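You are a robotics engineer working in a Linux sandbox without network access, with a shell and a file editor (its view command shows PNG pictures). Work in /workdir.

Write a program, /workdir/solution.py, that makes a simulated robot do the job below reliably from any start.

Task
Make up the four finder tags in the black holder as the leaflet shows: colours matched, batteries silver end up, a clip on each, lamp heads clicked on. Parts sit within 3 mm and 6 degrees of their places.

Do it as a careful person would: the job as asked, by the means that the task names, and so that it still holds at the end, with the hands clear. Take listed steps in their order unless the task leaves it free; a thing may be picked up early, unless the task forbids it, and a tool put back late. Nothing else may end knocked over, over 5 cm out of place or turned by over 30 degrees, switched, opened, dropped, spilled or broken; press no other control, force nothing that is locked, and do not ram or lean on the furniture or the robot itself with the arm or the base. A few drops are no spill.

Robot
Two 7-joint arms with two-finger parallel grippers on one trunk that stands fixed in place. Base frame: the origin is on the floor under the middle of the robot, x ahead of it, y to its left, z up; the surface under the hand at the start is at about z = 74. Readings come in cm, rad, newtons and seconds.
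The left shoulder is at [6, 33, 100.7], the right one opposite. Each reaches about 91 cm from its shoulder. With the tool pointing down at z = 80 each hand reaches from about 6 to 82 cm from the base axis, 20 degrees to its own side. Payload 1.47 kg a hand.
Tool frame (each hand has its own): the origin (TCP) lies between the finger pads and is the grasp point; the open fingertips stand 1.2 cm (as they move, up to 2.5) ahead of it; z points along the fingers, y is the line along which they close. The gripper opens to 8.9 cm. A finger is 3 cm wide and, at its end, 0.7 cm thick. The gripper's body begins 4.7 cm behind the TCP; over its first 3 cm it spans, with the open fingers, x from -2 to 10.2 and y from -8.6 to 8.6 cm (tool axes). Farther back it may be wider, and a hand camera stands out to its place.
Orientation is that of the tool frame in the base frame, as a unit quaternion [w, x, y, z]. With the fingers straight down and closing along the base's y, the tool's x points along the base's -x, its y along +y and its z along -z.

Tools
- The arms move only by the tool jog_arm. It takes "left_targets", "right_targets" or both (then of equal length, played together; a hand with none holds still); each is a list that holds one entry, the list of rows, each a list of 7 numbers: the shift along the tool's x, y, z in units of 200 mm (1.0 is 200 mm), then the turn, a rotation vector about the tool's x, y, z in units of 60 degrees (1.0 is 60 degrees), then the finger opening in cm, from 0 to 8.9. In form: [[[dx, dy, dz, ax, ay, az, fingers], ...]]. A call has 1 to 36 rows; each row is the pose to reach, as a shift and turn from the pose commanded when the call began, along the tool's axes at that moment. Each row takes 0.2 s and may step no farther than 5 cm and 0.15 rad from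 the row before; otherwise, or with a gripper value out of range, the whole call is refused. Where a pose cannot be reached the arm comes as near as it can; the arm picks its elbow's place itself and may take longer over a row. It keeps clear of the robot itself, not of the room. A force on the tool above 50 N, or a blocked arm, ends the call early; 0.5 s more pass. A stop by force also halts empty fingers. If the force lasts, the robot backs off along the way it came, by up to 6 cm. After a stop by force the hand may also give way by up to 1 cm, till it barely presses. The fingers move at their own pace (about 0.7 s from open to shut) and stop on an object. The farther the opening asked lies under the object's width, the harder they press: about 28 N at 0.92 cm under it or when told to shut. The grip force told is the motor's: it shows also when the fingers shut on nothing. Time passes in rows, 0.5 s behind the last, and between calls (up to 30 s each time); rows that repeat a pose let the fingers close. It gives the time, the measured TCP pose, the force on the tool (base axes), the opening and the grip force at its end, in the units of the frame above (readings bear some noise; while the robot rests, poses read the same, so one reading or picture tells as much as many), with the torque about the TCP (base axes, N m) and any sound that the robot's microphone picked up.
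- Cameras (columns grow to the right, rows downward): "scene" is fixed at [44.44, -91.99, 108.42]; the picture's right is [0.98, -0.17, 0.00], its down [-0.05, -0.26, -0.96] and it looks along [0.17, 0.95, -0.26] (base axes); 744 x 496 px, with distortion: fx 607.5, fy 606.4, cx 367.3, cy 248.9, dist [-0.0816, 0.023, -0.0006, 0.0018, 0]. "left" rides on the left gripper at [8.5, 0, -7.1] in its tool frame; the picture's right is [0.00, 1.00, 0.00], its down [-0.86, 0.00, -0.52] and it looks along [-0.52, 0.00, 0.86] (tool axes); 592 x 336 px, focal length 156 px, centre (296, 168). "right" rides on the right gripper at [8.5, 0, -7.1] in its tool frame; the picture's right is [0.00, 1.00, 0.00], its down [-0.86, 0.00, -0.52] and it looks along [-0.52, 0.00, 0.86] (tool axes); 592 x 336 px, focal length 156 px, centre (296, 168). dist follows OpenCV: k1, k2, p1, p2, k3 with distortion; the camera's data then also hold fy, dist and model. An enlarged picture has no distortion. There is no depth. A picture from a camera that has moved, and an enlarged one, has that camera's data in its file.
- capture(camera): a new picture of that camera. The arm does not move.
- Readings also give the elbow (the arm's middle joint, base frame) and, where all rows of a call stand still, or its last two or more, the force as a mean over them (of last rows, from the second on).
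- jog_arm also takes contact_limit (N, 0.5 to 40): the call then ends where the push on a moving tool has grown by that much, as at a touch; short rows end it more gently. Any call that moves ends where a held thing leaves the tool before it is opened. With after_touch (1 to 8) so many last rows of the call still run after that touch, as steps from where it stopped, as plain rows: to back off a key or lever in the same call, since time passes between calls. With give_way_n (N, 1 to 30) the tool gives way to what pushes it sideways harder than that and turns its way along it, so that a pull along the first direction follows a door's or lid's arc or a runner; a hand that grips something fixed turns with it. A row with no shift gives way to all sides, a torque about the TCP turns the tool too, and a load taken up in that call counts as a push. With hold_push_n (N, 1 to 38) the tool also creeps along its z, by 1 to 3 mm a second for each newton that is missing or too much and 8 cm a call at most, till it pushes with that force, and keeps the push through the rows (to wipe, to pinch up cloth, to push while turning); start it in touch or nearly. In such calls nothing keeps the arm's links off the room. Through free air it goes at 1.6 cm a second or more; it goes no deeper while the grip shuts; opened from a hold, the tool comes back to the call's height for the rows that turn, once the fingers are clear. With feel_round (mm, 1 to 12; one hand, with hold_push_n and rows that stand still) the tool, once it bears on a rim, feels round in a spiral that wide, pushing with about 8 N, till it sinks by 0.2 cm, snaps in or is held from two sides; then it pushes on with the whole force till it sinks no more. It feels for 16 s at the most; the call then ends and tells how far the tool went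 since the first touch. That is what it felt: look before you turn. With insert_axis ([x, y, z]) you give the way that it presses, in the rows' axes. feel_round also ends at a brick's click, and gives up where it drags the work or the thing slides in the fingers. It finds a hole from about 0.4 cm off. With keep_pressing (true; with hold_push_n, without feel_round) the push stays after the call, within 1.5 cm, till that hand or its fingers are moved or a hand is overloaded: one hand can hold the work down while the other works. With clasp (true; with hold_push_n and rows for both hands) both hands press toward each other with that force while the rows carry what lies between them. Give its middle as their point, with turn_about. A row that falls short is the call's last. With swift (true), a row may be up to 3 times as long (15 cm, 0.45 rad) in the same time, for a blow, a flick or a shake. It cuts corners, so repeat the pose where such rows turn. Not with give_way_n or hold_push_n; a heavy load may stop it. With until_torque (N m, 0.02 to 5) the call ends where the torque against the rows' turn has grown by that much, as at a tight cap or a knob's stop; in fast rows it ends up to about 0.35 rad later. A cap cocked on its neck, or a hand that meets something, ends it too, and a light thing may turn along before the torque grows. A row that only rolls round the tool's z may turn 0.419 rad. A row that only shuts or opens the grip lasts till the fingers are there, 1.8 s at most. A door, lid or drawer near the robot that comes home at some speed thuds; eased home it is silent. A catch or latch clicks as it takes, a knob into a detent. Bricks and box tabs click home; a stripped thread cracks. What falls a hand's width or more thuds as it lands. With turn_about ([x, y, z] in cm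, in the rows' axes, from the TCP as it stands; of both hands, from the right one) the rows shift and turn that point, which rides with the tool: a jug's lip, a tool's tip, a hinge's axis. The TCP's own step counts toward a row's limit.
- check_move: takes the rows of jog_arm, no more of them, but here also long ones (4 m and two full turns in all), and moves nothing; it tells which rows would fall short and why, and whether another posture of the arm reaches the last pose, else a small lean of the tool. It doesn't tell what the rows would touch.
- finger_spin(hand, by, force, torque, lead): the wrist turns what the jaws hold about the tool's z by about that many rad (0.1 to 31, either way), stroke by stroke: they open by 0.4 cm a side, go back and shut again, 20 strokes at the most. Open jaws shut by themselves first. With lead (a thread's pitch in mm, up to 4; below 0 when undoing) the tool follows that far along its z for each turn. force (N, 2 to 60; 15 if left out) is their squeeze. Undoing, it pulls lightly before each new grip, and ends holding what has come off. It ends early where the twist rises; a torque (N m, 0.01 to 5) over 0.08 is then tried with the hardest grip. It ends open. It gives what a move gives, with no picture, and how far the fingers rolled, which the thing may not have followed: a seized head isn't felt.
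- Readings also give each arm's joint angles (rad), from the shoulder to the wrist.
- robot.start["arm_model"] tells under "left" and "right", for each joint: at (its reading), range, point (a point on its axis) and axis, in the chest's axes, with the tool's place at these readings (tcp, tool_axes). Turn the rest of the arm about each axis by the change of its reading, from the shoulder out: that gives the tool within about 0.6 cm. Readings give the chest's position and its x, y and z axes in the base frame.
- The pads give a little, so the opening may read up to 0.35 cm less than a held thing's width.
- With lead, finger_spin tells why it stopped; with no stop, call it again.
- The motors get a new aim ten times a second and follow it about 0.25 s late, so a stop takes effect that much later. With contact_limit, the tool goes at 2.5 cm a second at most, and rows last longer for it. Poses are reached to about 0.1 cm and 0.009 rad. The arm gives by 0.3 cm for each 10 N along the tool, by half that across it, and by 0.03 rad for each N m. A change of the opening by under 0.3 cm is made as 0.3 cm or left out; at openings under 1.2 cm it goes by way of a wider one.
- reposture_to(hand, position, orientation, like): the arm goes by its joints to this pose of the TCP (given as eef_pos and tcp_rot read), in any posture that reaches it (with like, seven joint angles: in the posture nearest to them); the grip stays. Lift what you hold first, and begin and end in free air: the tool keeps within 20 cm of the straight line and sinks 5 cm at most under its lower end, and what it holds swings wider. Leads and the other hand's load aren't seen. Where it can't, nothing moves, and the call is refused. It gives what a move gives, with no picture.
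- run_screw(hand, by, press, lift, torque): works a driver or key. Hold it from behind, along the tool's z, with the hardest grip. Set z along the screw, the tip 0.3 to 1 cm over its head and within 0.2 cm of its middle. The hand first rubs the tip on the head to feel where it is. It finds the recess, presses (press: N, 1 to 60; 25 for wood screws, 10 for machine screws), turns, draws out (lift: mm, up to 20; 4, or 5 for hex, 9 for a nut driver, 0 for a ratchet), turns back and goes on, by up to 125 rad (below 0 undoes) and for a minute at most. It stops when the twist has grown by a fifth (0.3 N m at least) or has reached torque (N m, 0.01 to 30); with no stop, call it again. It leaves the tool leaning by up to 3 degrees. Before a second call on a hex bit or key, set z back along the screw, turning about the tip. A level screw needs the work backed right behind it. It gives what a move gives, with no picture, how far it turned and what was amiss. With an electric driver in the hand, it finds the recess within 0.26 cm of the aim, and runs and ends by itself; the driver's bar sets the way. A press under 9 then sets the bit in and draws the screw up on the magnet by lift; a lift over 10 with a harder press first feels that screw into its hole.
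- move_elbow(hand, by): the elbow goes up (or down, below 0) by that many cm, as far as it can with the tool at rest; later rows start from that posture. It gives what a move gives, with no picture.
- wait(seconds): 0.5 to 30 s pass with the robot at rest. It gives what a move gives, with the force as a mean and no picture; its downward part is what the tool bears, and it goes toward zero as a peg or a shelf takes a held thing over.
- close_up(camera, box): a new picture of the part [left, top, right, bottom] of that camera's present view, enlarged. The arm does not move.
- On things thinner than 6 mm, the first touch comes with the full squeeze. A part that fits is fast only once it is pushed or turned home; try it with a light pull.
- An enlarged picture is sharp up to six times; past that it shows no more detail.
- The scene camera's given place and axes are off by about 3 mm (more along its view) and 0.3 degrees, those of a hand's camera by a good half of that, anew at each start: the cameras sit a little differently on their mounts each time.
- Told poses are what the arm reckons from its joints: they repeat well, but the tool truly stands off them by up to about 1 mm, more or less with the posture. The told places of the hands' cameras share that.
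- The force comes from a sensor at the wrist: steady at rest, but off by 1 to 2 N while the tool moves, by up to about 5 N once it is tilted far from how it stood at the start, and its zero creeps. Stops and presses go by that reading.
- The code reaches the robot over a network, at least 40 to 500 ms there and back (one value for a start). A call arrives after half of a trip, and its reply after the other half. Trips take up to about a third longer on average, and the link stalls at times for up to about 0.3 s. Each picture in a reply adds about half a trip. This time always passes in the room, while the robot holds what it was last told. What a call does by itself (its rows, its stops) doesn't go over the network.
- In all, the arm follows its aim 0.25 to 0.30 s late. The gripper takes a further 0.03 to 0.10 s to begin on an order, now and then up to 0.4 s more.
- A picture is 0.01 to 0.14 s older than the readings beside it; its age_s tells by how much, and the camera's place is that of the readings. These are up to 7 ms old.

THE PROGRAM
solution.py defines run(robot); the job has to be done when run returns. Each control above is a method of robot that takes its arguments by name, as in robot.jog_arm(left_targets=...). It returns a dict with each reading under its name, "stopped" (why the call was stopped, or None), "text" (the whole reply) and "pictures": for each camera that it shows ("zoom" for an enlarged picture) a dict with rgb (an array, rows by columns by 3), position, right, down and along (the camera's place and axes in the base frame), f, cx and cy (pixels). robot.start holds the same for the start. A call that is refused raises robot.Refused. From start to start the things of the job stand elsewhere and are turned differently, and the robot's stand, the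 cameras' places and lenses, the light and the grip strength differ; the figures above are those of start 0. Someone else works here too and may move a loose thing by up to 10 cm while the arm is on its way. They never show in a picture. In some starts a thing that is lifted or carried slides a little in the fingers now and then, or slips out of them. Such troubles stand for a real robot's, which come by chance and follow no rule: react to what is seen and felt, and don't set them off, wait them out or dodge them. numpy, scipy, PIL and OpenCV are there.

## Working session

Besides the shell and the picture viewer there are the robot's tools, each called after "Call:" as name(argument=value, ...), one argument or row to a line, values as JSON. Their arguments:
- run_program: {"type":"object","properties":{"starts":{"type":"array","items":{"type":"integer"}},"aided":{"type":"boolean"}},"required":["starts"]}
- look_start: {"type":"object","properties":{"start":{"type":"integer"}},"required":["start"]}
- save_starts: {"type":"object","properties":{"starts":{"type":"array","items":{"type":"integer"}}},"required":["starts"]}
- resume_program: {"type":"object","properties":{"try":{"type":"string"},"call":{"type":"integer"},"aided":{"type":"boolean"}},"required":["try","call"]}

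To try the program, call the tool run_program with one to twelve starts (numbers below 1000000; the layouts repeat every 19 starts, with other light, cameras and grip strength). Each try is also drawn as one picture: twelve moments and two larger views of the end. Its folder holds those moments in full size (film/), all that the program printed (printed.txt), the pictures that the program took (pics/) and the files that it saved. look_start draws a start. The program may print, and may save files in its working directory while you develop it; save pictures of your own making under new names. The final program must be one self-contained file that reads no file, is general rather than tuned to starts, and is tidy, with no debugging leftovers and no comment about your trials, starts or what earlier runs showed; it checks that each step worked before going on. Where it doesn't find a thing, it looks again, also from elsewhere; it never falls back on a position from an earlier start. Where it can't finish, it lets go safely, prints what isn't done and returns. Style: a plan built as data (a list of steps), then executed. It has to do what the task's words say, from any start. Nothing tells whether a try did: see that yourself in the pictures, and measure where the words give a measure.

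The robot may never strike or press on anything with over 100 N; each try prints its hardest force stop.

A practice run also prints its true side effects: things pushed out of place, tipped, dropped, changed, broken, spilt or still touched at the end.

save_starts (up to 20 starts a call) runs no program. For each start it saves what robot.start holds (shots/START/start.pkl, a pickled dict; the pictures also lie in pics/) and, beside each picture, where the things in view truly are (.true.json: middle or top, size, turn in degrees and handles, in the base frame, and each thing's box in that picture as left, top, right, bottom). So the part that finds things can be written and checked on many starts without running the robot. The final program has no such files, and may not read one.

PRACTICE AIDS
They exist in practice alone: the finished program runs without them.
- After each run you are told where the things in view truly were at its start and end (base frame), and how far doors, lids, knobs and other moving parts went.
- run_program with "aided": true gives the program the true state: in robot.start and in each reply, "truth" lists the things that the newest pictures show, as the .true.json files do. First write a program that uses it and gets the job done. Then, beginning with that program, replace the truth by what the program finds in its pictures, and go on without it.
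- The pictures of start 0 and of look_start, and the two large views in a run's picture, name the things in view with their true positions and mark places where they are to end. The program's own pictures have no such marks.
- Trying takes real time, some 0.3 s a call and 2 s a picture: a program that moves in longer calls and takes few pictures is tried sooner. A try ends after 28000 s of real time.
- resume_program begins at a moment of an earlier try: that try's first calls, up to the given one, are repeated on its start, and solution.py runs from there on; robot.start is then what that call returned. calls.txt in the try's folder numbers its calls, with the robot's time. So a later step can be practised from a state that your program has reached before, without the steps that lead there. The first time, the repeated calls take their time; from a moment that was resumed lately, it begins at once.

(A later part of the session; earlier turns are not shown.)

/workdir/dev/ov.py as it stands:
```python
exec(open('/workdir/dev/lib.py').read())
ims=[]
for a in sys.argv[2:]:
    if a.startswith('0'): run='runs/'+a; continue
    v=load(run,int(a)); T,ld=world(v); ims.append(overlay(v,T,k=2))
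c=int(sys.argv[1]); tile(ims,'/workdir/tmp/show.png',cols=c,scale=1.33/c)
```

```bash
cd /workdir; cat src/i_job.py; cat dev/devhooks.py dev/brief.py dev/t11.py dev/t16.py build.py
```

```text
# ---------------------------------------------------------------- the job

EASY, HARD, DEAREST = 5.0, 9.0, 22.0
MOST_TWIST = 3.5 * DEG
ROUNDS = 16
Step = namedtuple("Step", "action kind colour patient", defaults=(None, None, True))


class Later(Exception):
    """A step is best left till others have made room."""


class Hopeless(Exception):
    """Trying a step again will not help."""


class Job(Hands):
    """The steps of the job.  An action does the next thing that its step needs, and tells whether it is done."""

    # ---- choosing what to take, and how

    def loose(self, kind, colour):
        """The parts that would do for a tag; the table is searched till there is one."""
        for shift in SURVEY_SHIFTS + (None,):
            parts = [part for part in self.parts if part.shape is kind.shape and part.at is not None
                     and not part.tag and part.colour in (None, colour)]
            if parts:
                return parts
            if shift:
                self.survey(shift)
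        raise Hopeless(f"no {kind.name} for the {colour} tag is to be seen")

    def choose(self, kind, colour, patient):
        """The next move for a step, and whether it fits the part or only puts one aside."""
        goal = self.release_pose(kind, colour)
        parts = sorted(self.loose(kind, colour), key=lambda part: gap(part.at, goal)[0] - 100 * part.sure)
        best, options = None, {}
        for part in parts:
            options[part] = self.options(part, breadth=900 if patient else 4000)
            best = self.fitting(part, options[part], goal, best.cost if best else DEAREST) or best
            if best and best.cost < EASY:
                return best, True
        note("  not easy", best and best.cost, [len(o) and round(float(o[0].cost), 1) for o in options.values()])  #dev
        if patient:
            raise Later()
        aside = None
        for part in parts:
            limit = aside.cost if aside else best.cost - 4 if best else DEAREST
            move = self.aside(part, options[part], limit, anyhow=not best)
            if move and (not best or self.cost_after(move, goal) < best.cost - 2):
                aside = move
        cost = (aside or best).cost if aside or best else DEAREST
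        if cost > HARD:
            aside = self.clear_round(parts, goal, cost - 3) or aside
        if not (aside or best):
            for part in parts:
                part.doubted = True
            raise Trouble(f"there is no way to take a {kind.name} for the {colour} tag")
        return (aside, False) if aside else (best, True)

    def fitting(self, part, options, goal, limit):
        """The best move by which a part is fitted straight away."""
        exact = [move for move in options if not move.grip.rough]
        return best_move(exact, spun(part.shape, goal), self.terrain_round(part, goal), limit)

    def aside(self, part, options, limit, anyhow=False):
        """The best move that lays a part down handily; if anyhow, at least turned part of the way or let go early."""
        ways = [(slice(2), 0.05), (slice(2), 0.8)] + [(slice(5), 0.8), (slice(5), 1.6)] * (part.shape is CLIP)
        for rests, height in ways[:None if anyhow else 1] if options and part.asides < 5 else ():
            move = best_move(options, self.free_places(part, rests, height), self.terrain(part), limit)
            if move:
                return move
        return None

    def cost_after(self, move, goal):
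        """What it will cost to bring a part to its goal once a move has put it aside."""
        part = move.part
        index = best_setting(move.arm, move.grip.part, move.grip.width, move.goals, self.terrain(part))[1]
        laid = Thing(part.name, part.shape, part.colour, move.goals[index])
        then = self.fitting(part, self.options(laid, part), goal, DEAREST)
        return then.cost if then else DEAREST

    def neighbours(self, point, radius):
        """The loose parts round a point, the nearest first."""
        distances = {part: np.linalg.norm((part.middle - point)[:2]) for part in self.parts
                     if part.at is not None and not part.tag and part.shape is not BATTERY}
        return sorted((part for part in distances if distances[part] < radius), key=distances.get)

    def clear_round(self, parts, goal, limit):
        """A move that takes away a loose part, if one of these could then be had for less than limit."""
        for part in parts:
            near = [other for other in self.neighbours(part.middle, 8) if other is not part]
            freed = self.options(part, *near) if near else []
            if self.fitting(part, freed, goal, limit) or self.aside(part, freed, limit):
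                for other in near:
                    move = self.aside(other, self.options(other), limit)
                    if move:
                        return move
        return None

    def clear_hole(self, colour, patient):
        """A move that takes away a clip or a head which a tag in this hole would box in."""
        tags = {other: Thing("tag", TAG_ROOM, at=self.holder.at @ pose(HOLE_PLACES[other] * EY))
                for other in COLOURS if other == colour or self.fitted(BARRELS, other)}
        barrels = [part for part in self.parts if part.shape is BARREL]
        for part in self.neighbours(tags[colour].middle, 8):
            if part.shape is not BARREL:
                terrain = Terrain(self.ground, self.things(part, *barrels) + list(tags.values()))
                later = self.aside(part, self.options(part, terrain=terrain), DEAREST)
                cost = later.cost if later else DEAREST
                note("  near the hole", part.name, cost)  #dev
                move = self.aside(part, self.options(part), cost - 1.5) if cost > EASY else None
                if move:
                    return move
                if not later and patient:
                    raise Later()
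        return None

    # ---- checking

    def verify(self, part, view=None):
        """See that a fitted part sits as it should, and mend what can be mended in place."""
        kind, colour = KINDS[part.shape], part.tag
        base, place = self.seat(kind, colour)
        part.at = home = base.at @ place
        part.sure, others = False, self.things(part)

        def is_home(quality, at):
            off = apply(at, part.shape.middle) - part.middle
            note("verify", part.name, quality, off, self.twist(at) / DEG if kind is CLIPS else "")  #dev
            return quality > 0.4 and np.hypot(*off[:2]) < 0.45 and abs(off[2]) < (0.9 if kind is BATTERIES else 0.45)

        spread = (0.15, 0.15, 0.2, 0.03, 0.03, 0.2)
        turns = [pose(rotation=turn(EZ * angle * DEG)) for angle in (range(-36, 37, 12) if kind is CLIPS else [0])]
        view = view or self.arm.view(box_round(part.middle, part.shape.radius + 1))
        quality, at = best_fit(part, [view], [home @ turned for turned in turns], spread, 0.2, others)
        if not is_home(quality, at):
            views = self.close_views(part.middle, part.shape.radius + 2, part, slants=(40, 30, 50, 15))
            starts = [shifted(home @ turned, up * EZ) for turned in turns for up in np.arange(0, kind.mouth + 0.8, 0.35)]
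            quality, at = best_fit(part, views, starts, spread, 0.2, others)
            if not is_home(quality, at):
                fault = f"the {part.name} does not sit in the {colour} tag"
                if any(other.clicked for other in self.parts if other.tag == colour):
                    raise Hopeless(fault)
                for other in self.parts:
                    if other is part or (kind is BARRELS and other.tag == colour):
                        self.lose(other)
                if quality > FAIR_FIT:
                    part.at, part.sure = at, True
                raise Trouble(fault)
        part.at = self.upright(at) if kind is BARRELS else at
        twisted = kind is CLIPS and abs(self.twist(at)) > MOST_TWIST and not self.fitted(HEADS, colour)
        part.sure = not twisted and (part.clicked or kind is not HEADS)
        if not part.sure:
            part.mends += 1
            if part.mends > 4:
                raise Hopeless(f"the {part.name} of the {colour} tag can't be set right")
            (self.straighten if twisted else self.click)(part)

    # ---- after trouble

    def recover(self):
        """Free the hand, and learn how things lie now."""
        if self.load:
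            self.free_hand()
        if self.holder.doubted:
            self.holder.doubted = self.ground.charted = False
            self.survey()
        for part in self.parts:
            doubted, part.doubted = part.doubted and part.at is not None, False
            if doubted and part.tag:
                self.verify(part)
            elif doubted:
                self.inspect(part)
        self.find_lost()

    def free_hand(self):
        arm, (part, at, width) = self.arm, self.load
        arm.follow([arm.tool] * 2)
        if part.tag:
            self.let_go()
        elif self.holds():
            arm.go(shifted(arm.tool, 3 * EZ), pace=0.5, loosely=True)
            self.put_aside(self.free_places(part))
        else:
            fell, kind, self.load = arm.tool @ at, KINDS[part.shape], None
            arm.set_fingers(width + 0.8)
            arm.go(shifted(arm.tool, 4 * EZ), loosely=True)
            part.last_seen = fell[:3, 3]
            for colour in [part.colour] if part.colour else COLOURS:
                if self.ready(kind, colour) and not self.fitted(kind, colour) \
                        and np.linalg.norm((fell - self.release_pose(kind, colour))[:2, 3]) < 1.5:
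                    part.tag = colour
                    self.verify(part)

    # ---- the actions

    def look_round(self, step):
        if self.holder.at is None:
            self.arm = None
            for arm in self.arms:
                self.park(arm)
            self.find_holder()
            self.ground = Ground(self.holder)
        self.survey()
        return True

    def ready(self, kind, colour):
        """Whether a tag is ready for a part: a head shuts it for good, so all else must be there first."""
        before = {BARREL: [], HEAD: [BARRELS, BATTERIES, CLIPS]}.get(kind.shape, [BARRELS])
        return self.holder.at is not None and all(self.fitted(other, colour) for other in before)

    def fit(self, step):
        kind, colour = step.kind, step.colour
        if not self.ready(kind, colour):
            raise Hopeless(f"the {colour} tag is not ready for its {kind.name}")
        part = self.fitted(kind, colour)
        if part:
            self.verify(part)
            return part.sure
        move = self.clear_hole(colour, step.patient) if kind is BARRELS else None
        move, fits = (move, False) if move else self.choose(kind, colour, step.patient)
        if move.part.shape is CLIP and not move.part.sure:
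            self.inspect(move.part)
            return False
        note("MOVE", colour, move.part.name, move.arm.side, "fit" if fits else "aside", move.cost, move.tool, "lean", np.degrees(np.arctan2(move.grip.part[0, 2], -move.grip.part[2, 2])), move.slack, "spin", np.degrees(np.arcsin(move.grip.part[1, 0])))  #dev
        self.pick(move)
        if fits:
            self.insert(kind, colour)
        else:
            self.put_aside(move.goals)
        return False

    def check(self, step):
        """Look at a tag that should be made up as far as a kind of part, and make good what it lacks."""
        kinds = list(KINDS.values())
        kinds = kinds[:kinds.index(step.kind) + 1]
        for kind in kinds:
            if not self.fitted(kind, step.colour):
                self.fit(Step(Job.fit, kind, step.colour, patient=False))
                return False
        shown = [self.fitted(kind, step.colour) for kind in kinds[-2:]]
        clip = self.fitted(CLIPS, step.colour)
        self.look_from(*self.viewpoint(clip.middle, 19.5, (40, 30, 50, 15), clip))
        view = self.arm.view(np.vstack([box_round(part.middle, part.shape.radius + 0.5) for part in shown]))
        for part in shown:
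            self.verify(part, view)
            if not part.sure:
                return False
        return True

    def carry_out(self, step):
        troubles = []
        for _ in range(ROUNDS):
            try:
                self.recover()
                if step.action(self, step):
                    return
            except (Trouble, self.robot.Refused) as trouble:
                note("TROUBLE", trouble)  #dev
                troubles.append(str(trouble)[:100])
                if troubles.count(troubles[-1]) > 4:
                    raise Hopeless(troubles[-1]) from trouble
                print(f"{troubles[-1]}; trying again")
        raise Hopeless("a step went wrong too often")

    def withdraw(self):
        """Put down what is still held, and take the hands away from the work."""
        with contextlib.suppress(Trouble, Hopeless, self.robot.Refused):
            if self.load:
                self.free_hand()
        with contextlib.suppress(Trouble, self.robot.Refused):
            if self.load:
                self.arm.nudge(-30 * EZ, 0.5, contact_limit=4)
                self.let_go()
            if self.arm:
                self.rise()
                self.park(self.arm)

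    def report(self):
        lacking = [f"{kind.name} of the {colour} tag" for colour in COLOURS for kind in KINDS.values()
                   if not (self.fitted(kind, colour) and self.fitted(kind, colour).sure)]
        print("Not done: " + ", ".join(lacking) if lacking else "All four tags are made up.")


PLAN = ([Step(Job.look_round)]
        + [Step(Job.fit, kind, colour) for kind in (BARRELS, BATTERIES, CLIPS) for colour in COLOURS]
        + [Step(Job.check, CLIPS, colour) for colour in COLOURS]
        + [Step(Job.fit, HEADS, colour) for colour in COLOURS]
        + [Step(Job.check, HEADS, colour) for colour in COLOURS])


def execute(job, plan):
    """Carry out the steps in order; one that is put off goes behind the others of its stage."""
    steps = list(plan)
    while steps:
        step = steps.pop(0)
        try:
            job.carry_out(step)
        except Later:
            stage = sum(other.action is step.action and other.kind is step.kind for other in steps)
            steps.insert(stage, step._replace(patient=False))
        except Hopeless as reason:
            note("HOPELESS", reason)  #dev
            print(reason)


def run(robot):
    job = Job(robot)
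    DEV['job'] = job  #dev
    try:
        execute(job, PLAN)
    finally:
        job.withdraw()
        job.report()


# ---------------------------------------------------------------- development hooks
import pickle, time, os, traceback
DEV = dict(n=0, calls=0, t0=time.time(), truth=None, live=False)
def fmt(a):
    if isinstance(a, np.ndarray):
        if a.shape == (4, 4): return fmt(a[:3, 3]) + 'z' + fmt(a[:3, 2]) + 'x' + fmt(a[:3, 0])
        return '[' + ' '.join('%.3f' % v if abs(v) < 10 else '%.2f' % v for v in a.ravel()) + ']'
    if isinstance(a, (float, np.floating)): return '%.3f' % a
    return str(a)
def note(*a):
    line = ' '.join(fmt(x) for x in a)
    if line.startswith(('TROUBLE', 'HOPELESS')): DEV['troubles'] = DEV.get('troubles', 0) + (1 if line[0] == 'T' else 10)
    if DEV['live']:
        with open('log.txt', 'a') as f: print(line, file=f)
    elif DEV.get('echo', True): print(line)
def keep(view, picture, arm):
    view.number = DEV['n']; DEV['n'] += 1
    if DEV['live']:
        pickle.dump(dict(picture=picture, mount=arm.mount, opening=arm.opening, tint=arm.tint, side=arm.side, truth=DEV['truth'], state=state()), open('v%03d.pkl' % view.number, 'wb'))
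        note('   view', view.number, 'f', int(view.focal))
def state():
    j = DEV.get('job')
    return j and dict(at=[t.at for t in j.fixtures + j.parts], tag=[t.tag for t in j.fixtures + j.parts], extra=[{k: v for k, v in t.__dict__.items() if k not in ('shape', 'at', 'tag')} for t in j.fixtures + j.parts], load=j.load and (j.parts.index(j.load.part), j.load.at, j.load.width))
def restore(robot, n):
    """A job in the state it had at view n of the resumed try."""
    job = Job(robot); DEV['job'] = job; run = '/workdir/runs/' + RESUME
    for k in range(n + 1):
        d = pickle.load(open('%s/v%03d.pkl' % (run, k), 'rb')); arm = job.arms[d['side'] == 'right']
        arm.mount, arm.tint = d['mount'], d['tint']; arm.calibrated = not np.allclose(arm.mount, MOUNT)
    st = d['state']; job.arm = arm
    for t, at, tag in zip(job.fixtures + job.parts, st['at'], st['tag']): t.at, t.tag = at, tag
    for t, ex in zip(job.fixtures + job.parts, st.get('extra', ())): t.__dict__.update(ex)
    for a in job.arms: a.read(robot.now); a.width = a.opening
    if st['load']: job.load = Load(job.parts[st['load'][0]], *st['load'][1:]); arm.width = job.load.width - SQUEEZE
    job.ground = Ground(job.holder)
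    if os.path.exists(run + '/ground.npz'): job.ground.__dict__.update(np.load(run + '/ground.npz')); job.ground.charted = True; keep_ground(job.ground)
    return job
def keep_ground(g):
    if DEV['live']: np.savez_compressed('ground.npz', top=g.top, bare=g.bare, clutter=g.clutter, corner=g.corner)
def held_truth(view, part, at):
    w = view.tool @ at; p = part.shape.points @ w[:3, :3].T + w[:3, 3]; c = apply(w, part.shape.middle)
    ts = [t for t in DEV['truth'] or () if t['name'].endswith(KINDS[part.shape].name)]
    if not ts: return ''
    t = min(ts, key=lambda t: np.linalg.norm(t['centre'] - c))
    return 'true-est(tool) ' + fmt((t['centre'] - c) @ view.tool[:3, :3]) + ' tilt %s vs %.1f' % (t['tilt'], np.degrees(np.arccos(np.clip(w[2, 2], -1, 1))))
class Guard(BaseException): pass
class Logged:
    def __init__(s, robot):
        s.robot = robot; s.start = robot.start; s.Refused = robot.Refused; DEV['live'] = True; DEV['truth'] = robot.start.get('truth')
        pickle.dump(robot.start, open('start.pkl', 'wb'))
    @classmethod
    def resumed(cls, robot, run):
        s = cls(robot); s.now = robot.start; s.start = pickle.load(open('/workdir/runs/%s/start.pkl' % run, 'rb')); pickle.dump(s.start, open('start.pkl', 'wb')); return s
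    def __getattr__(s, name):
        def call(**kw):
            DEV['calls'] += 1
            if DEV['calls'] == 1150 or (DEV.get('troubles', 0) > 9 and not DEV.get('cut')): DEV['cut'] = True; raise Guard()
            r = getattr(s.robot, name)(**kw)
            if r.get('truth'): DEV['truth'] = r['truth']
            if name not in ('capture', 'close_up', 'check_move'):
                h = kw.get('hand') or ('left' if 'left_targets' in kw else 'right')
                rows = kw.get(h + '_targets', [[]])[0]
                extra = [l for l in r['text'].split('\n') if not l.startswith(('left_', 'right_', 'chest', 'time', 'truth', 'left joints', 'right joints'))]
                note('   #%d' % DEV['calls'], name[:3], h[0], len(rows), {k: v for k, v in kw.items() if k not in ('hand', 'position', 'orientation', 'like') and 'targets' not in k} or '', 't', r['time'], r[h + '_eef_pos'], 'w', r[h + '_opening'], 'g', r[h + '_grip_force'], 'F', r[h + '_contact_force'], 'q', np.round(r[h + '_joint angles'], 2).tolist(), r['stopped'] or '', ' | '.join(extra)[:300])
            return r
        return call
_run = run
def run(robot):
    try: _run(Logged.resumed(robot, globals()['RESUME']) if 'RESUME' in globals() else Logged(robot))
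    except Guard: print('cut by the dev guard')
    finally: note('real seconds', time.time() - DEV['t0'], 'cpu', time.process_time())
import sys,re
# prints moves with only the noteworthy lines
for run in sys.argv[1:]:
    print('==',run); v=None; last=None; pecks=0; call=None; n=0
    for l in open('runs/%s/log.txt'%run):
        l=l.rstrip(); out=None
        if l.startswith('   view'): v=l.split()[1]; continue
        if l.startswith('   #'): call=l.split()[0]
        if l.startswith('MOVE'):
            m=re.match(r'MOVE (\w+) (.*) (left|right) (\w+) (\S+) .*lean (\S+) .*spin (\S+)',l); pecks=0
            out='M v%s %s %s %s %s %s %s lean %s spin %s'%(v,call,m[1],m[2],m[3][0],m[4],m[5][:4],m[6][:-4],m[7][:-4])
        elif l.startswith('load'):
            x=[float(x) for x in re.findall(r'-?\d+\.\d+',l)]
            if x[0]<.55 or max(map(abs,x[2:5]))>.2 or max(map(abs,x[5:8]))>3 or ('true' in l and max(map(abs,x[8:11]))>.17): out='   v%s '%v+re.sub(r'(\.\d\d)\d',r'\1',l)
        elif l.startswith('base'):
            x=[float(x) for x in re.findall(r'-?\d+\.\d+',l)]
            if x[0]<.6 or x[1]<30 or max(map(abs,x[2:5]))>.2: out='   v%s '%v+re.sub(r'(\.\d\d)\d',r'\1',l)
        elif l.startswith('verify'):
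            x=[float(x) for x in re.findall(r'-?\d+\.\d+',l)]
            if x[0]<.48 or max(map(abs,x[1:4]))>.3 or (len(x)>4 and abs(x[4])>3): out='   v%s '%v+re.sub(r'(\.\d\d)\d',r'\1',l)
        elif l.startswith('  start error'):
            pecks+=1
            if pecks>1: out='   v%s peck %d'%(v,pecks)
        elif l.startswith(('TROUBLE','HOPELESS','lost','real','  not easy')):
            if l!=last: out='   v%s %s %s'%(v,call,l[:120])
            if l.startswith('TROUBLE'): last=l
        elif 'short after push' in l or 'fell short' in l or 'pressed down False' in l or 'refused' in l: out='    '+l[:110]
        elif l.startswith('   #') and ('heard' in l and 'snap' not in l or 'left the' in l): out='    '+l[:30]+l[l.rfind(']')+1:][:100]
        if out:
            print(out); n+=1
            if n>70: print('...'); break
exec(open('/workdir/dev/lib.py').read())
def offline(run,n):
    global RESUME; RESUME=run
    class R: start=pickle.load(open('/workdir/runs/%s/start.pkl'%run,'rb')); now=start; Refused=Exception
    return restore(R,n)
# planner sim from the state of a real run after its survey: python dev/t16.py RUN[:view]...
exec(open('/workdir/dev/t11.py').read())
DEV['echo']=False
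def sim(j,label):
    for kind in (BARRELS,BATTERIES,CLIPS,HEADS):
        o=[]; t0=time.time()
        for patient in(True,False):
            for c in COLOURS:
                for k in range(6):
                    if j.fitted(kind,c): break
                    try:
                        m=j.clear_hole(c,patient) if kind is BARRELS else None
                        m,fits=(m,False) if m else j.choose(kind,c,patient)
                    except Later: break
                    except (Trouble,Hopeless) as e: o.append('XX '+c); break
                    j.arm=m.arm; g=m.grip.part
                    o.append('%s%s %s %.1f a%d t%d%s%s'%('' if fits else 'ASIDE '+m.part.name+' ',c[0],m.arm.side[0],m.cost,np.degrees(np.arctan2(g[0,2],-g[2,2])),np.degrees(np.arccos(min(-m.tool[2,2],1))),'' if m.slack>.5 else ' tight',' rough' if m.grip.rough else ''))
                    if fits: b,p=j.seat(kind,c); m.part.at=b.at@p; m.part.tag=c
                    else:
                        p=m.part; p.at=m.goals[best_setting(m.arm,g,m.grip.width,m.goals,j.terrain(p))[1]]; p.asides+=1
                        if p.shape is CLIP and p.at[2,2]>.99: r=RESTS[CLIP][0]; p.at=pose(np.r_[p.middle[:2],j.ground.level],turn(EZ*(np.arctan2(p.at[1,0],p.at[0,0])-np.arctan2(r[1,0],r[0,0]))))@r
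        hard=[x for x in o if 'XX' in x or 'ASIDE' in x or 'tight' in x or float(x.split()[2])>3.5]
        if hard: print(label,kind.name[:4],' | '.join(hard),'%.0fs'%(time.time()-t0),flush=True)
if __name__=='__main__':
    for a in sys.argv[1:]:
        if a.isdigit():
            exec(open('dev/t5.py').read().split("if __name__")[0].split('\n',1)[1]); j=job_of(int(a))
        else:
            run,_,n=a.partition(':'); n=int(n) if n else len(glob.glob('runs/%s/v*.pkl'%run))-1; j=offline(run,n)
        j.survey=lambda s:None; sim(j,a)
"""python build.py [final | dev | path/to/experiment.py]"""
import glob,sys
def source(dev=True,extra=None):
    s=''.join(open(f).read() for f in sorted(glob.glob('/workdir/src/*.py')))
    if extra: s+='\n\n'+open(extra).read()
    if not dev: return ''.join(l for l in s.splitlines(True) if not l.rstrip().endswith('#dev'))
    if 'def run(' not in s: s+='\nrun=None\n'
    return s+open('/workdir/dev/devhooks.py').read()
if __name__=='__main__':
    m=sys.argv[1] if len(sys.argv)>1 else 'dev'
    s=source(m!='final',m if m.endswith('.py') else None); compile(s,'solution.py','exec')
    open('/workdir/solution.py','w').write(s); print(m,len(s.splitlines()),'lines')
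```

```bash
cd /workdir; python dev/brief.py 017_start20 | grep -v ' fit [0-4]\.\|base.*barrel 0.9\|not easy\|load ' | tail -30; tail -30 runs/017_start20/log.txt | cut -c1-220; cat dev/lib.py
```

```text
== 017_start20
   v18 #37 lost clip
   v20 #46 lost clip
   v22 #53 lost clip
   v62 verify battery 0.58 [0.05 -0.04 0.30]
      short after push [-0.121 -0.082 1.286]
   v70 peck 2
M v109 #300 green clip r aside 7.19 lean 102 spin -55
M v116 #321 green clip l aside 7.36 lean 72 spin -55
M v139 #386 blue clip l aside 4.85 lean 180 spin 0
M v146 #404 blue clip l aside 6.86 lean 72 spin -55
   v162 verify battery 0.66 [-0.09 0.03 0.37]
   v173 peck 2
   v174 peck 3
   v175 peck 4
   v176 peck 5
   v177 peck 6
   v178 base red barrel 0.89 7.30 [0.00 -0.02 0.00] [0.01 0.07]
   v178 peck 7
   v179 #516 TROUBLE the red lamp head can't be pressed from above
   v183 #516 HOPELESS the red lamp head of the red tag can't be set right
   v183 #524 real seconds 764.533 cpu 144.524
base red barrel 0.892 7.305 [0.009 -0.029 0.000] [0.018 0.078]
   #509 jog l 2  t 796.300 [70.23, 4.45, 84.3] w 2.550 g 25.300 F [0.1, 0.3, -1.3] q [1.19, 1.04, -0.7, 1.53, -1.21, 0.8, 2.37]  
   #510 jog l 1  t 797.200 [70.31, 4.41, 84.31] w 2.550 g 25.000 F [0.2, 0.2, -1.3] q [1.18, 1.04, -0.7, 1.52, -1.21, 0.8, 2.37]  
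   #511 jog l 1  t 798.000 [70.31, 4.42, 84.3] w 2.550 g 25.600 F [0.3, 0.4, -1.4] q [1.18, 1.04, -0.7, 1.52, -1.21, 0.8, 2.37]  
   #512 jog l 1  t 798.800 [70.26, 4.6, 84.29] w 2.550 g 25.100 F [0.1, 0.1, -1.5] q [1.19, 1.03, -0.7, 1.53, -1.22, 0.8, 2.37]  
   #513 jog l 1  t 799.700 [70.32, 4.39, 84.33] w 2.550 g 25.900 F [0.1, 0.3, -1.3] q [1.18, 1.04, -0.7, 1.52, -1.21, 0.8, 2.36]  
  start error (2, 0) [0.003 -0.069 1.008] 0.436
   #514 jog l 14 {'contact_limit': 4} t 803.400 [70.41, 4.41, 83.27] w 2.550 g 24.900 F [0.1, -0.1, 0.3] q [1.18, 1.06, -0.7, 1.51, -1.21, 0.8, 2.38] stopped in row 14 (left hand): the force on the tool changed by as muc
  short [0.095 -0.085 -0.052]
   #515 jog l 2  t 804.600 [70.26, 4.33, 83.27] w 3.390 g 0.000 F [0.3, 0.2, -1.0] q [1.18, 1.06, -0.7, 1.51, -1.21, 0.8, 2.38]  
   #516 jog l 6  t 806.500 [70.22, 4.35, 88.69] w 3.390 g 0.100 F [-0.1, 0.2, -1.3] q [1.2, 0.94, -0.72, 1.56, -1.22, 0.81, 2.3]  
   view 179 f 539
verify red lamp head 0.577 [0.017 0.003 -0.034] 
TROUBLE the red lamp head can't be pressed from above
   view 180 f 539
verify red lamp head 0.570 [0.024 0.005 -0.049] 
TROUBLE the red lamp head can't be pressed from above
   view 181 f 539
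verify red lamp head 0.571 [0.013 0.006 -0.028] 
TROUBLE the red lamp head can't be pressed from above
   view 182 f 539
verify red lamp head 0.570 [0.014 0.006 -0.034] 
TROUBLE the red lamp head can't be pressed from above
   view 183 f 539
verify red lamp head 0.571 [0.018 0.006 -0.037] 
HOPELESS the red lamp head of the red tag can't be set right
MOVE yellow yellow lamp head right fit 4.640 [71.52 -23.05 77.21]z[-0.153 0.128 -0.980]x[0.750 -0.630 -0.200] lean 80.000 0.900 spin 0.000
   #523 jog l 3  t 809.600 [70.22, 4.35, 93.9] w 3.390 g 0.000 F [0.1, -0.2, -1.1] q [1.22, 0.84, -0.73, 1.58, -1.22, 0.82, 2.21]  
   #524 rep l 0  t 813.900 [25.0, 55.06, 102.1] w 3.390 g 0.000 F [-0.3, -0.1, -0.4] q [-0.86, -0.65, 0.0, 2.46, -0.0, 1.34, -0.86]  
real seconds 764.533 cpu 144.524
import sys,glob,pickle; sys.path.insert(0,'/workdir')
import build; exec(build.source())
from PIL import Image
def load(run,n):
    d=pickle.load(open('%s/v%03d.pkl'%(run,n),'rb')); v=View(d['picture'],d['mount'],d['opening'],d['tint']); v.truth=d['truth']; v.side=d['side']; v.state=d.get('state'); v.number=n; return v
PAL=np.array([(200,200,180),(255,255,255),(30,30,30),(150,100,50),(255,0,0),(255,255,0),(0,200,0),(0,0,255)],np.uint8)
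def tile(ims,out,cols=3,scale=1.):
    ims=[cv2.resize(i,None,fx=scale,fy=scale,interpolation=cv2.INTER_AREA if scale<1 else cv2.INTER_CUBIC) for i in ims]
    h=max(i.shape[0] for i in ims); w=max(i.shape[1] for i in ims); ims=[np.pad(i,((0,h-i.shape[0]),(0,w-i.shape[1]),(0,0))) for i in ims]
    while len(ims)%cols: ims.append(ims[0]*0)
    Image.fromarray(np.vstack([np.hstack(ims[i:i+cols]) for i in range(0,len(ims),cols)])).save(out)
def overlay(v,things=(),k=2,label=None):
    im=cv2.resize(v.rgb,None,fx=k,fy=k,interpolation=cv2.INTER_CUBIC)
    for t in things:
        if t.at is None: continue
        P,_=t.shape.edges(apply(inverse(t.at),v.eye)); P=apply(t.at,P); uv,_=v.project(P); ok=v.shows(uv)&unhidden(v.eye,P,[v.hand])
        for a in uv[ok]: cv2.circle(im,(int(((a[0]+.5)*k-.5)*8),int(((a[1]+.5)*k-.5)*8)),6,(255,0,255),-1,cv2.LINE_AA,3)
    cv2.putText(im,str(label if label is not None else getattr(v,'number','')),(4,14*k),0,.45*k,(0,255,255),k)
    return im
NAMES=[('holder',HOLDER,None),('battery rack',RACK,None),('peg board',PEG_BOARD,None)]+[(c+' '+k.name,k.shape,c) for k in (BARRELS,HEADS) for c in COLOURS]+[(k.name,k.shape,None) for k in (BATTERIES,CLIPS) for c in COLOURS]
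def world(v):
    T=[Thing(n,s,c,at) for (n,s,c),at in zip(NAMES,v.state['at'])]
    for t,g in zip(T,v.state['tag']): t.tag=g
    L=v.state['load']; ld=None
    if L: ld=T[3+L[0]]; ld.at=v.tool@L[1]; ld.held=L[1]; ld.width=L[2]
    return T,ld
```

```bash
cd /workdir; for r in 017_start17 017_start18 016_start9 016_start11; do echo == $r; grep -n 'snap\|pressed down' runs/$r/log.txt | cut -c1-60,100-260; done
```

```text
== 017_start17
730:   #459 jog r 2  t 684.700 [57.31, -4.3, 86.99] w 0.000 0.56, 0.6, 1.67, -0.37, 1.01, 0.22]  heard: snap
731:  pressed down True [-1.700 -1.700 17.10] [0.274 0.258 2
791:   #498 jog r 2  t 746.000 [57.38, -16.95, 87.01] w 0.00, 0.32, 0.02, 1.92, -0.01, 0.89, -0.21]  heard: snap
792:  pressed down True [-1.800 -0.400 17.90] [0.364 0.066 2
864:   #547 jog r 11 {'contact_limit': 3} t 820.300 [57.14,  -0.1, 0.6] q [0.43, 0.39, -0.02, 1.82, 0.02, 0.94, -0.12] stopped in row 8 (right hand): the force on the tool changed by as much as was asked; the commanded po
865:  pressed down True [0.000 -0.100 0.600] [0.058 0.008 2.
929:   #590 jog r 2  t 882.300 [56.63, -25.16, 83.6] w 3.3100.41, 0.02, 2.14, 1.29, 1.09, -2.48]  heard: snap
942:  pressed down False [-4.300 -1.700 33.90] [0.676 -0.008
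== 017_start18
684:   #420 jog r 2  t 695.500 [67.3, -4.52, 86.99] w 0.000 0.82, -0.22, 1.14, 0.17, 1.18, -0.18]  heard: snap
685:  pressed down True [-0.200 -0.700 14.30] [0.264 0.011 2
722:   #443 jog r 2  t 730.800 [67.19, -12.86, 83.65] w 3.350.82, 0.33, 1.53, 0.96, 1.06, -2.16]  heard: snap
736:  pressed down False [-1.700 -0.100 31.90] [0.570 0.154 
812:   #503 jog r 2  t 828.300 [67.32, -16.87, 87.0] w 0.000 0.66, -0.24, 1.42, 0.16, 1.07, 0.17]  heard: snap
813:  pressed down True [-1.000 -0.900 16.00] [0.235 -0.011 
859:   #534 jog r 2  t 881.800 [67.35, -23.18, 87.0] w 0.000 0.66, -0.54, 1.49, 0.37, 1.08, -0.06]  heard: snap
860:  pressed down True [-1.100 -0.400 17.50] [0.265 -0.091 
== 016_start9
752:   #473 jog l 2  t 735.300 [62.38, 10.12, 86.93] w 0.0000.61, 0.5, 1.57, -0.33, 1.04, 0.07]  heard: snap
753:  pressed down True [-1.600 0.900 14.40]
800:   #506 jog r 2  t 782.400 [60.29, 4.59, 82.88] w 2.560 .79, -0.01, 1.76, -1.8, 1.19, 2.56]  heard: snap
861:   #550 jog r 2  t 850.400 [62.6, -1.87, 86.97] w 0.000 0.7, -0.2, 1.35, 0.15, 1.1, -0.1]  heard: snap
862:  pressed down True [-1.300 -0.500 16.60]
963:   #621 jog l 2  t 959.900 [60.48, -9.43, 82.49] w 2.5201.09, -0.06, 1.24, -1.44, 1.4, 2.31]  heard: snap
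== 016_start11
631:   #390 jog r 2  t 635.700 [57.72, -15.23, 83.39] w 2.522, 0.68, 0.25, 1.72, 0.87, 1.27, -2.35]  heard: snap
773:   #488 jog r 2  t 801.500 [55.86, 6.82, 82.85] w 2.520 .17, -0.06, 1.1, -1.23, 1.67, 2.3]  heard: snap
841:   #534 jog r 2  t 876.600 [55.54, 0.28, 83.24] w 2.520 .65, -0.36, 1.84, -1.15, 0.95, 2.28]  heard: snap
910:   #581 jog r 2  t 956.400 [55.48, -5.98, 83.33] w 2.520 0.53, -0.44, 2.05, -1.29, 0.84, 2.39]  heard: snap
```

```bash
cd /workdir; sed -n '845,868p;922,943p' runs/017_start17/log.txt | sed 's/ q \[[^]]*\]//' | cut -c1-190; echo; sed -n '714,737p' runs/017_start18/log.txt | sed 's/ q \[[^]]*\]//' | cut -c1-190
```

```text
  setting 1.542 11
   #534 jog r 4  t 800.800 [55.24, -10.29, 86.05] w 2.520 g 22.200 F [-0.8, -0.3, -0.1]  
   #535 jog r 8 {'contact_limit': 4} t 803.000 [55.24, -10.2, 84.65] w 2.520 g 21.500 F [-0.7, -0.4, 0.0]  
   view 187 f 597
load yellow lamp head 0.897 111.120 [0.002 -0.000 -0.004] [0.007 -0.041 0.021] true-est(tool) [0.008 0.008 0.053] tilt 1 vs 1.1
base yellow barrel 0.970 8.780 [-0.189 0.134 0.000] [0.999 0.167]
   #537 jog r 2  t 804.300 [55.24, -10.2, 84.66] w 2.520 g 21.600 F [-0.7, -0.4, -0.1]  
   #538 jog r 1  t 805.100 [55.17, -10.32, 84.66] w 2.520 g 22.000 F [-0.8, -0.3, -0.1]  
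   #539 jog r 1  t 805.900 [55.26, -10.18, 84.65] w 2.520 g 21.600 F [-0.9, -0.2, -0.1]  
   #540 jog r 1  t 806.700 [55.14, -10.33, 84.58] w 2.520 g 22.200 F [-0.6, -0.3, 0.1]  
   #541 jog r 1  t 807.500 [55.24, -10.2, 84.61] w 2.520 g 22.000 F [-0.6, -0.4, 0.0]  
  start error (0, 0) [0.014 0.058 1.060] 0.232
   #542 jog r 15 {'contact_limit': 4} t 811.200 [55.21, -10.22, 83.59] w 2.520 g 22.000 F [-0.8, -0.7, 1.2] stopped in row 15 (right hand): the force on the tool changed by as much as was as
  short [0.006 0.033 0.040]
   #543 jog r 2  t 812.400 [55.22, -10.22, 83.6] w 3.360 g 0.000 F [-0.7, -0.4, 0.1]  
   #544 jog r 6  t 814.100 [55.26, -10.17, 89.06] w 3.360 g 0.200 F [-0.7, -0.3, -0.2]  
   view 188 f 724
verify yellow lamp head 0.554 [0.002 0.044 0.076] 
   #546 jog r 16  t 818.200 [57.1, -10.76, 87.88] w 0.000 g 18.100 F [0.0, -0.1, 0.0]  
   #547 jog r 11 {'contact_limit': 3} t 820.300 [57.14, -10.73, 87.15] w 0.000 g 17.600 F [0.0, -0.1, 0.6] stopped in row 8 (right hand): the force on the tool changed by as much as was aske
  pressed down True [0.000 -0.100 0.600] [0.058 0.008 2.409]
   #548 jog r 8  t 822.500 [57.18, -10.72, 93.17] w 0.000 g 17.700 F [-0.1, -0.1, -0.1]  
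   view 189 f 719
verify yellow lamp head 0.623 [-0.007 0.032 0.038] 
   #585 jog r 1  t 875.300 [56.62, -25.27, 84.61] w 2.520 g 21.500 F [-0.4, -0.2, 0.2]  
   #586 jog r 1  t 876.000 [56.61, -25.25, 84.6] w 2.520 g 22.300 F [-0.5, -0.1, 0.2]  
   #587 jog r 1  t 876.800 [56.51, -25.26, 84.6] w 2.520 g 22.000 F [-0.4, -0.2, 0.2]  
   #588 jog r 1  t 877.600 [56.62, -25.13, 84.61] w 2.520 g 21.600 F [-0.4, -0.2, 0.1]  
  start error (0, 0) [0.103 -0.005 1.122] 0.151
   #589 jog r 15 {'contact_limit': 4} t 881.100 [56.63, -25.16, 83.6] w 2.520 g 21.800 F [-0.8, -0.2, 1.0] stopped in row 15 (right hand): the force on the tool changed by as much as was ask
  short [0.078 -0.024 0.112]
   #590 jog r 2  t 882.300 [56.63, -25.16, 83.6] w 3.310 g 0.000 F [-0.6, -0.2, 0.1]  heard: snap
   #591 jog r 6  t 884.100 [56.57, -25.19, 89.01] w 3.310 g 0.000 F [-0.5, -0.1, 0.1]  
   view 204 f 722
verify blue lamp head 0.686 [-0.009 0.079 0.126] 
   #593 jog r 19  t 888.800 [57.09, -23.2, 87.98] w 0.000 g 17.800 F [-0.3, 0.0, -0.1]  
   #594 jog r 11 {'contact_limit': 3} t 891.100 [57.12, -23.19, 87.15] w 0.000 g 19.000 F [-0.3, -0.3, 0.5] stopped in row 9 (right hand): the force on the tool changed by as much as was ask
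   #595 jog r 2  t 892.100 [57.16, -23.18, 87.14] w 0.000 g 18.900 F [-0.5, -0.3, 4.4]  
   #596 jog r 2  t 893.100 [57.36, -23.17, 87.16] w 0.000 g 19.000 F [-1.2, -0.4, 9.9]  
   #597 jog r 2  t 894.100 [57.4, -23.2, 87.16] w 0.000 g 18.800 F [-1.5, -0.6, 14.0]  
   #598 jog r 2  t 895.100 [57.55, -23.17, 87.15] w 0.000 g 19.000 F [-1.5, -0.8, 19.4]  
   #599 jog r 2  t 896.000 [57.64, -23.16, 87.16] w 0.000 g 18.800 F [-2.1, -1.2, 23.6]  
   #600 jog r 2  t 897.000 [57.78, -23.17, 87.13] w 0.000 g 19.100 F [-3.3, -1.4, 29.4]  
   #601 jog r 2  t 898.000 [57.78, -23.17, 87.13] w 0.000 g 19.400 F [-4.3, -1.7, 33.9]  
  pressed down False [-4.300 -1.700 33.90] [0.676 -0.008 2.374]
   #602 jog r 8  t 900.200 [57.19, -23.2, 90.75] w 0.000 g 17.400 F [-0.2, -0.1, -0.1]  

   #437 jog r 2  t 722.100 [67.14, -12.79, 84.62] w 2.480 g 22.300 F [0.5, 0.2, 0.0]  
   #438 jog r 1  t 723.000 [67.08, -12.95, 84.63] w 2.480 g 22.100 F [0.7, 0.2, 0.1]  
   #439 jog r 1  t 724.000 [67.02, -12.81, 84.63] w 2.480 g 21.000 F [0.7, 0.2, -0.1]  
   #440 jog r 1  t 724.900 [67.03, -12.83, 84.63] w 2.480 g 21.400 F [0.6, 0.1, 0.0]  
   #441 jog r 1  t 725.800 [67.17, -12.9, 84.61] w 2.480 g 21.500 F [0.6, 0.4, 0.0]  
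  start error (0, 0) [-0.042 -0.089 1.105] 0.147
   #442 jog r 15 {'contact_limit': 4} t 729.500 [67.2, -12.86, 83.65] w 2.450 g 21.200 F [0.2, -0.2, 1.1] stopped in row 15 (right hand): the force on the tool changed by as much as was aske
  short [-0.000 -0.121 0.145]
   #443 jog r 2  t 730.800 [67.19, -12.86, 83.65] w 3.350 g 0.100 F [0.4, -0.1, 0.0]  heard: snap
   #444 jog r 6  t 732.800 [67.14, -12.84, 89.1] w 3.350 g 0.000 F [0.7, 0.3, -0.1]  
   view 152 f 834
verify yellow lamp head 0.555 [0.031 0.021 0.161] 
   #446 jog r 16  t 737.300 [67.13, -10.79, 87.98] w 0.000 g 23.000 F [0.6, 0.0, 0.0]  
   #447 jog r 11 {'contact_limit': 3} t 739.700 [67.13, -10.82, 87.15] w 0.000 g 23.000 F [0.5, 0.1, 1.1] stopped in row 9 (right hand): the force on the tool changed by as much as was asked
   #448 jog r 2  t 740.900 [67.16, -10.81, 87.13] w 0.000 g 21.900 F [0.2, 0.2, 5.2]  
   #449 jog r 2  t 742.000 [67.24, -10.77, 87.12] w 0.000 g 22.100 F [-0.1, -0.2, 9.0]  
   #450 jog r 2  t 743.100 [67.29, -10.76, 87.11] w 0.000 g 21.800 F [-0.2, -0.3, 12.5]  
   #451 jog r 2  t 744.300 [67.38, -10.72, 87.1] w 0.000 g 21.900 F [-0.7, -0.6, 16.8]  
   #452 jog r 2  t 745.400 [67.46, -10.7, 87.1] w 0.000 g 21.900 F [-0.9, -0.6, 20.1]  
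   #453 jog r 2  t 746.600 [67.58, -10.67, 87.11] w 0.000 g 21.800 F [-1.7, -0.3, 24.4]  
   #454 jog r 2  t 747.700 [67.63, -10.62, 87.1] w 0.000 g 22.000 F [-1.6, -0.5, 27.8]  
   #455 jog r 2  t 748.900 [67.71, -10.56, 87.11] w 0.000 g 21.900 F [-1.7, -0.1, 31.9]  
  pressed down False [-1.700 -0.100 31.90] [0.570 0.154 2.377]
   #456 jog r 8  t 751.200 [67.26, -10.73, 90.35] w 0.000 g 22.800 F [0.7, 0.1, 0.0]  
```

```bash
cd /workdir; python dev/brief.py 017_start29 | grep -v ' fit [0-4]\.\|base.*barrel 0.9\|load ' | tail -22; grep -n 'pressed down' runs/01[67]_*/log.txt | cut -c1-120; tail -42 runs/017_start29/log.txt | sed 's/ q \[[^]]*\]//' | cut -c1-200
```

```text
== 017_start29
   v52 peck 2
   v53 peck 3
   v54 peck 4
   v79 peck 2
   v104 peck 2
   v105 #305   not easy 5.564 [0, 4.8]
   v105 #305   not easy 5.921 [0, 4.8]
   v105 #305   not easy 5.564 [0, 4.8]
   v107 #311   not easy 5.140 [4.4, 0]
M v107 #311 green clip r fit 5.14 lean -33 spin -0
   v115 peck 2
   v116 #339   not easy None [0]
   v116 #339 TROUBLE there is no way to take a clip for the blue tag
   v118 #344   not easy None [11.2]
   v120 #348   not easy None [0]
   v122 #352   not easy None [6.7]
M v122 #352 blue clip l aside 17.4 lean 87 spin -90
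   v126 #363 TROUBLE there is no way to put the clip down
   v126 #372 HOPELESS there is no way to put the clip down
   v126 #380 real seconds 563.025 cpu 95.852
runs/016_start9/log.txt:753:  pressed down True [-1.600 0.900 14.40]
runs/016_start9/log.txt:862:  pressed down True [-1.300 -0.500 16.60]
runs/017_start17/log.txt:731:  pressed down True [-1.700 -1.700 17.10] [0.274 0.258 2.221]
runs/017_start17/log.txt:792:  pressed down True [-1.800 -0.400 17.90] [0.364 0.066 2.260]
runs/017_start17/log.txt:865:  pressed down True [0.000 -0.100 0.600] [0.058 0.008 2.409]
runs/017_start17/log.txt:942:  pressed down False [-4.300 -1.700 33.90] [0.676 -0.008 2.374]
runs/017_start18/log.txt:685:  pressed down True [-0.200 -0.700 14.30] [0.264 0.011 2.277]
runs/017_start18/log.txt:736:  pressed down False [-1.700 -0.100 31.90] [0.570 0.154 2.377]
runs/017_start18/log.txt:813:  pressed down True [-1.000 -0.900 16.00] [0.235 -0.011 2.249]
runs/017_start18/log.txt:860:  pressed down True [-1.100 -0.400 17.50] [0.265 -0.091 2.252]
   view 121 f 707
   #352 jog r 8  t 559.400 [49.81, -16.03, 84.71] w 3.380 g 0.000 F [-0.1, -0.1, 0.4]  
   view 122 f 767
inspect clip 0.752 [58.64 -16.42 75.33]z[-0.859 -0.511 -0.016]x[0.507 -0.856 0.104]
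  not easy None [6.7]
MOVE blue clip left aside 17.479 [57.61 -16.98 77.05]z[0.111 -0.054 -0.992]x[-0.855 -0.515 -0.068] lean 87.000 0.900 spin -90.000
   #354 jog r 3  t 564.500 [49.82, -16.07, 92.65] w 3.380 g 0.000 F [0.3, -0.3, 0.4]  
   #355 rep r 0  t 567.100 [24.93, -54.97, 102.03] w 3.380 g 0.100 F [0.4, -0.4, 0.4]  
   #356 rep l 0  t 570.800 [52.01, -11.41, 107.09] w 1.790 g 0.000 F [-0.1, 0.4, -0.4]  
   #357 jog l 8  t 574.000 [57.52, -17.02, 81.6] w 3.800 g 0.100 F [0.0, 0.3, -0.4]  
   view 123 f 156
   view 124 f 726
track clip 0.649 273.462 [-0.030 -0.096 -0.053] 2.695
   #360 jog l 2  t 575.700 [57.5, -17.0, 81.09] w 3.800 g 0.000 F [0.0, 0.4, -0.2]  
   #361 jog l 11 {'contact_limit': 6} t 578.700 [57.55, -16.99, 77.04] w 3.800 g 0.100 F [0.0, 0.2, -0.3]  
   view 125 f 560
track clip 0.597 264.213 [0.092 0.093 -0.171] 1.365
   #363 jog l 2  t 581.100 [57.55, -17.03, 77.09] w 2.550 g 26.900 F [-0.4, -1.7, -0.5]  
   view 126 f 592
load clip 0.550 185.982 [0.112 -0.152 -0.153] [-0.202 -6.487 2.891] true-est(tool) [0.038 -0.100 -0.162] tilt 99 vs 98.7
TROUBLE there is no way to put the clip down
   #365 jog l 2  t 582.700 [57.5, -17.05, 77.14] w 2.550 g 27.300 F [0.7, -2.6, -0.4]  
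   #366 jog l 8  t 585.000 [57.52, -16.99, 80.08] w 2.550 g 27.500 F [0.2, 0.4, -0.5]  
TROUBLE there is no way to put the clip down
   #367 jog l 2  t 586.300 [57.51, -17.0, 80.06] w 2.550 g 26.600 F [0.0, 0.3, -0.6]  
   #368 jog l 7  t 588.400 [57.52, -16.99, 83.06] w 2.550 g 26.700 F [0.0, 0.3, -0.6]  
TROUBLE there is no way to put the clip down
   #369 jog l 2  t 589.700 [57.52, -16.99, 83.04] w 2.550 g 27.000 F [0.1, 0.4, -0.6]  
   #370 jog l 7  t 591.800 [57.49, -16.93, 86.13] w 2.550 g 27.100 F [0.2, 0.4, -0.6]  
TROUBLE there is no way to put the clip down
   #371 jog l 2  t 593.000 [57.49, -16.92, 86.09] w 2.550 g 27.000 F [0.1, 0.2, -0.5]  
   #372 jog l 7  t 595.200 [57.49, -16.87, 89.13] w 2.550 g 26.800 F [-0.2, 0.5, -0.7]  
TROUBLE there is no way to put the clip down
HOPELESS there is no way to put the clip down
   #374 jog l 2  t 596.500 [57.5, -16.86, 89.11] w 2.550 g 26.400 F [0.1, 0.4, -0.6]  
   #375 jog l 7  t 598.600 [57.5, -16.86, 92.14] w 2.550 g 26.600 F [0.1, 0.2, -0.6]  
   #376 jog l 36 {'contact_limit': 4} t 605.900 [57.44, -17.03, 77.09] w 2.550 g 27.200 F [1.0, -2.7, 0.6] stopped in row 33 (left hand): the force on the tool changed by as much as was asked; the com
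   #377 jog l 2  t 607.300 [57.47, -16.87, 77.05] w 3.650 g 0.000 F [0.2, 0.6, -0.3]  
   #378 jog l 6  t 609.200 [57.5, -16.82, 82.59] w 3.650 g 0.100 F [0.0, 0.4, -0.3]  
   #379 jog l 4  t 610.800 [57.53, -16.76, 92.74] w 3.650 g 0.000 F [0.0, 0.2, -0.4]  
   #380 rep l 0  t 613.600 [24.86, 55.11, 102.04] w 3.650 g 0.000 F [0.1, 0.4, -0.2]  
real seconds 563.025 cpu 95.852
```

```bash
cd /workdir; python dev/ov.py 3 017_start29 116 118 120 122 124 126 2>&1 | tail -3
```

```text
(no output)
```

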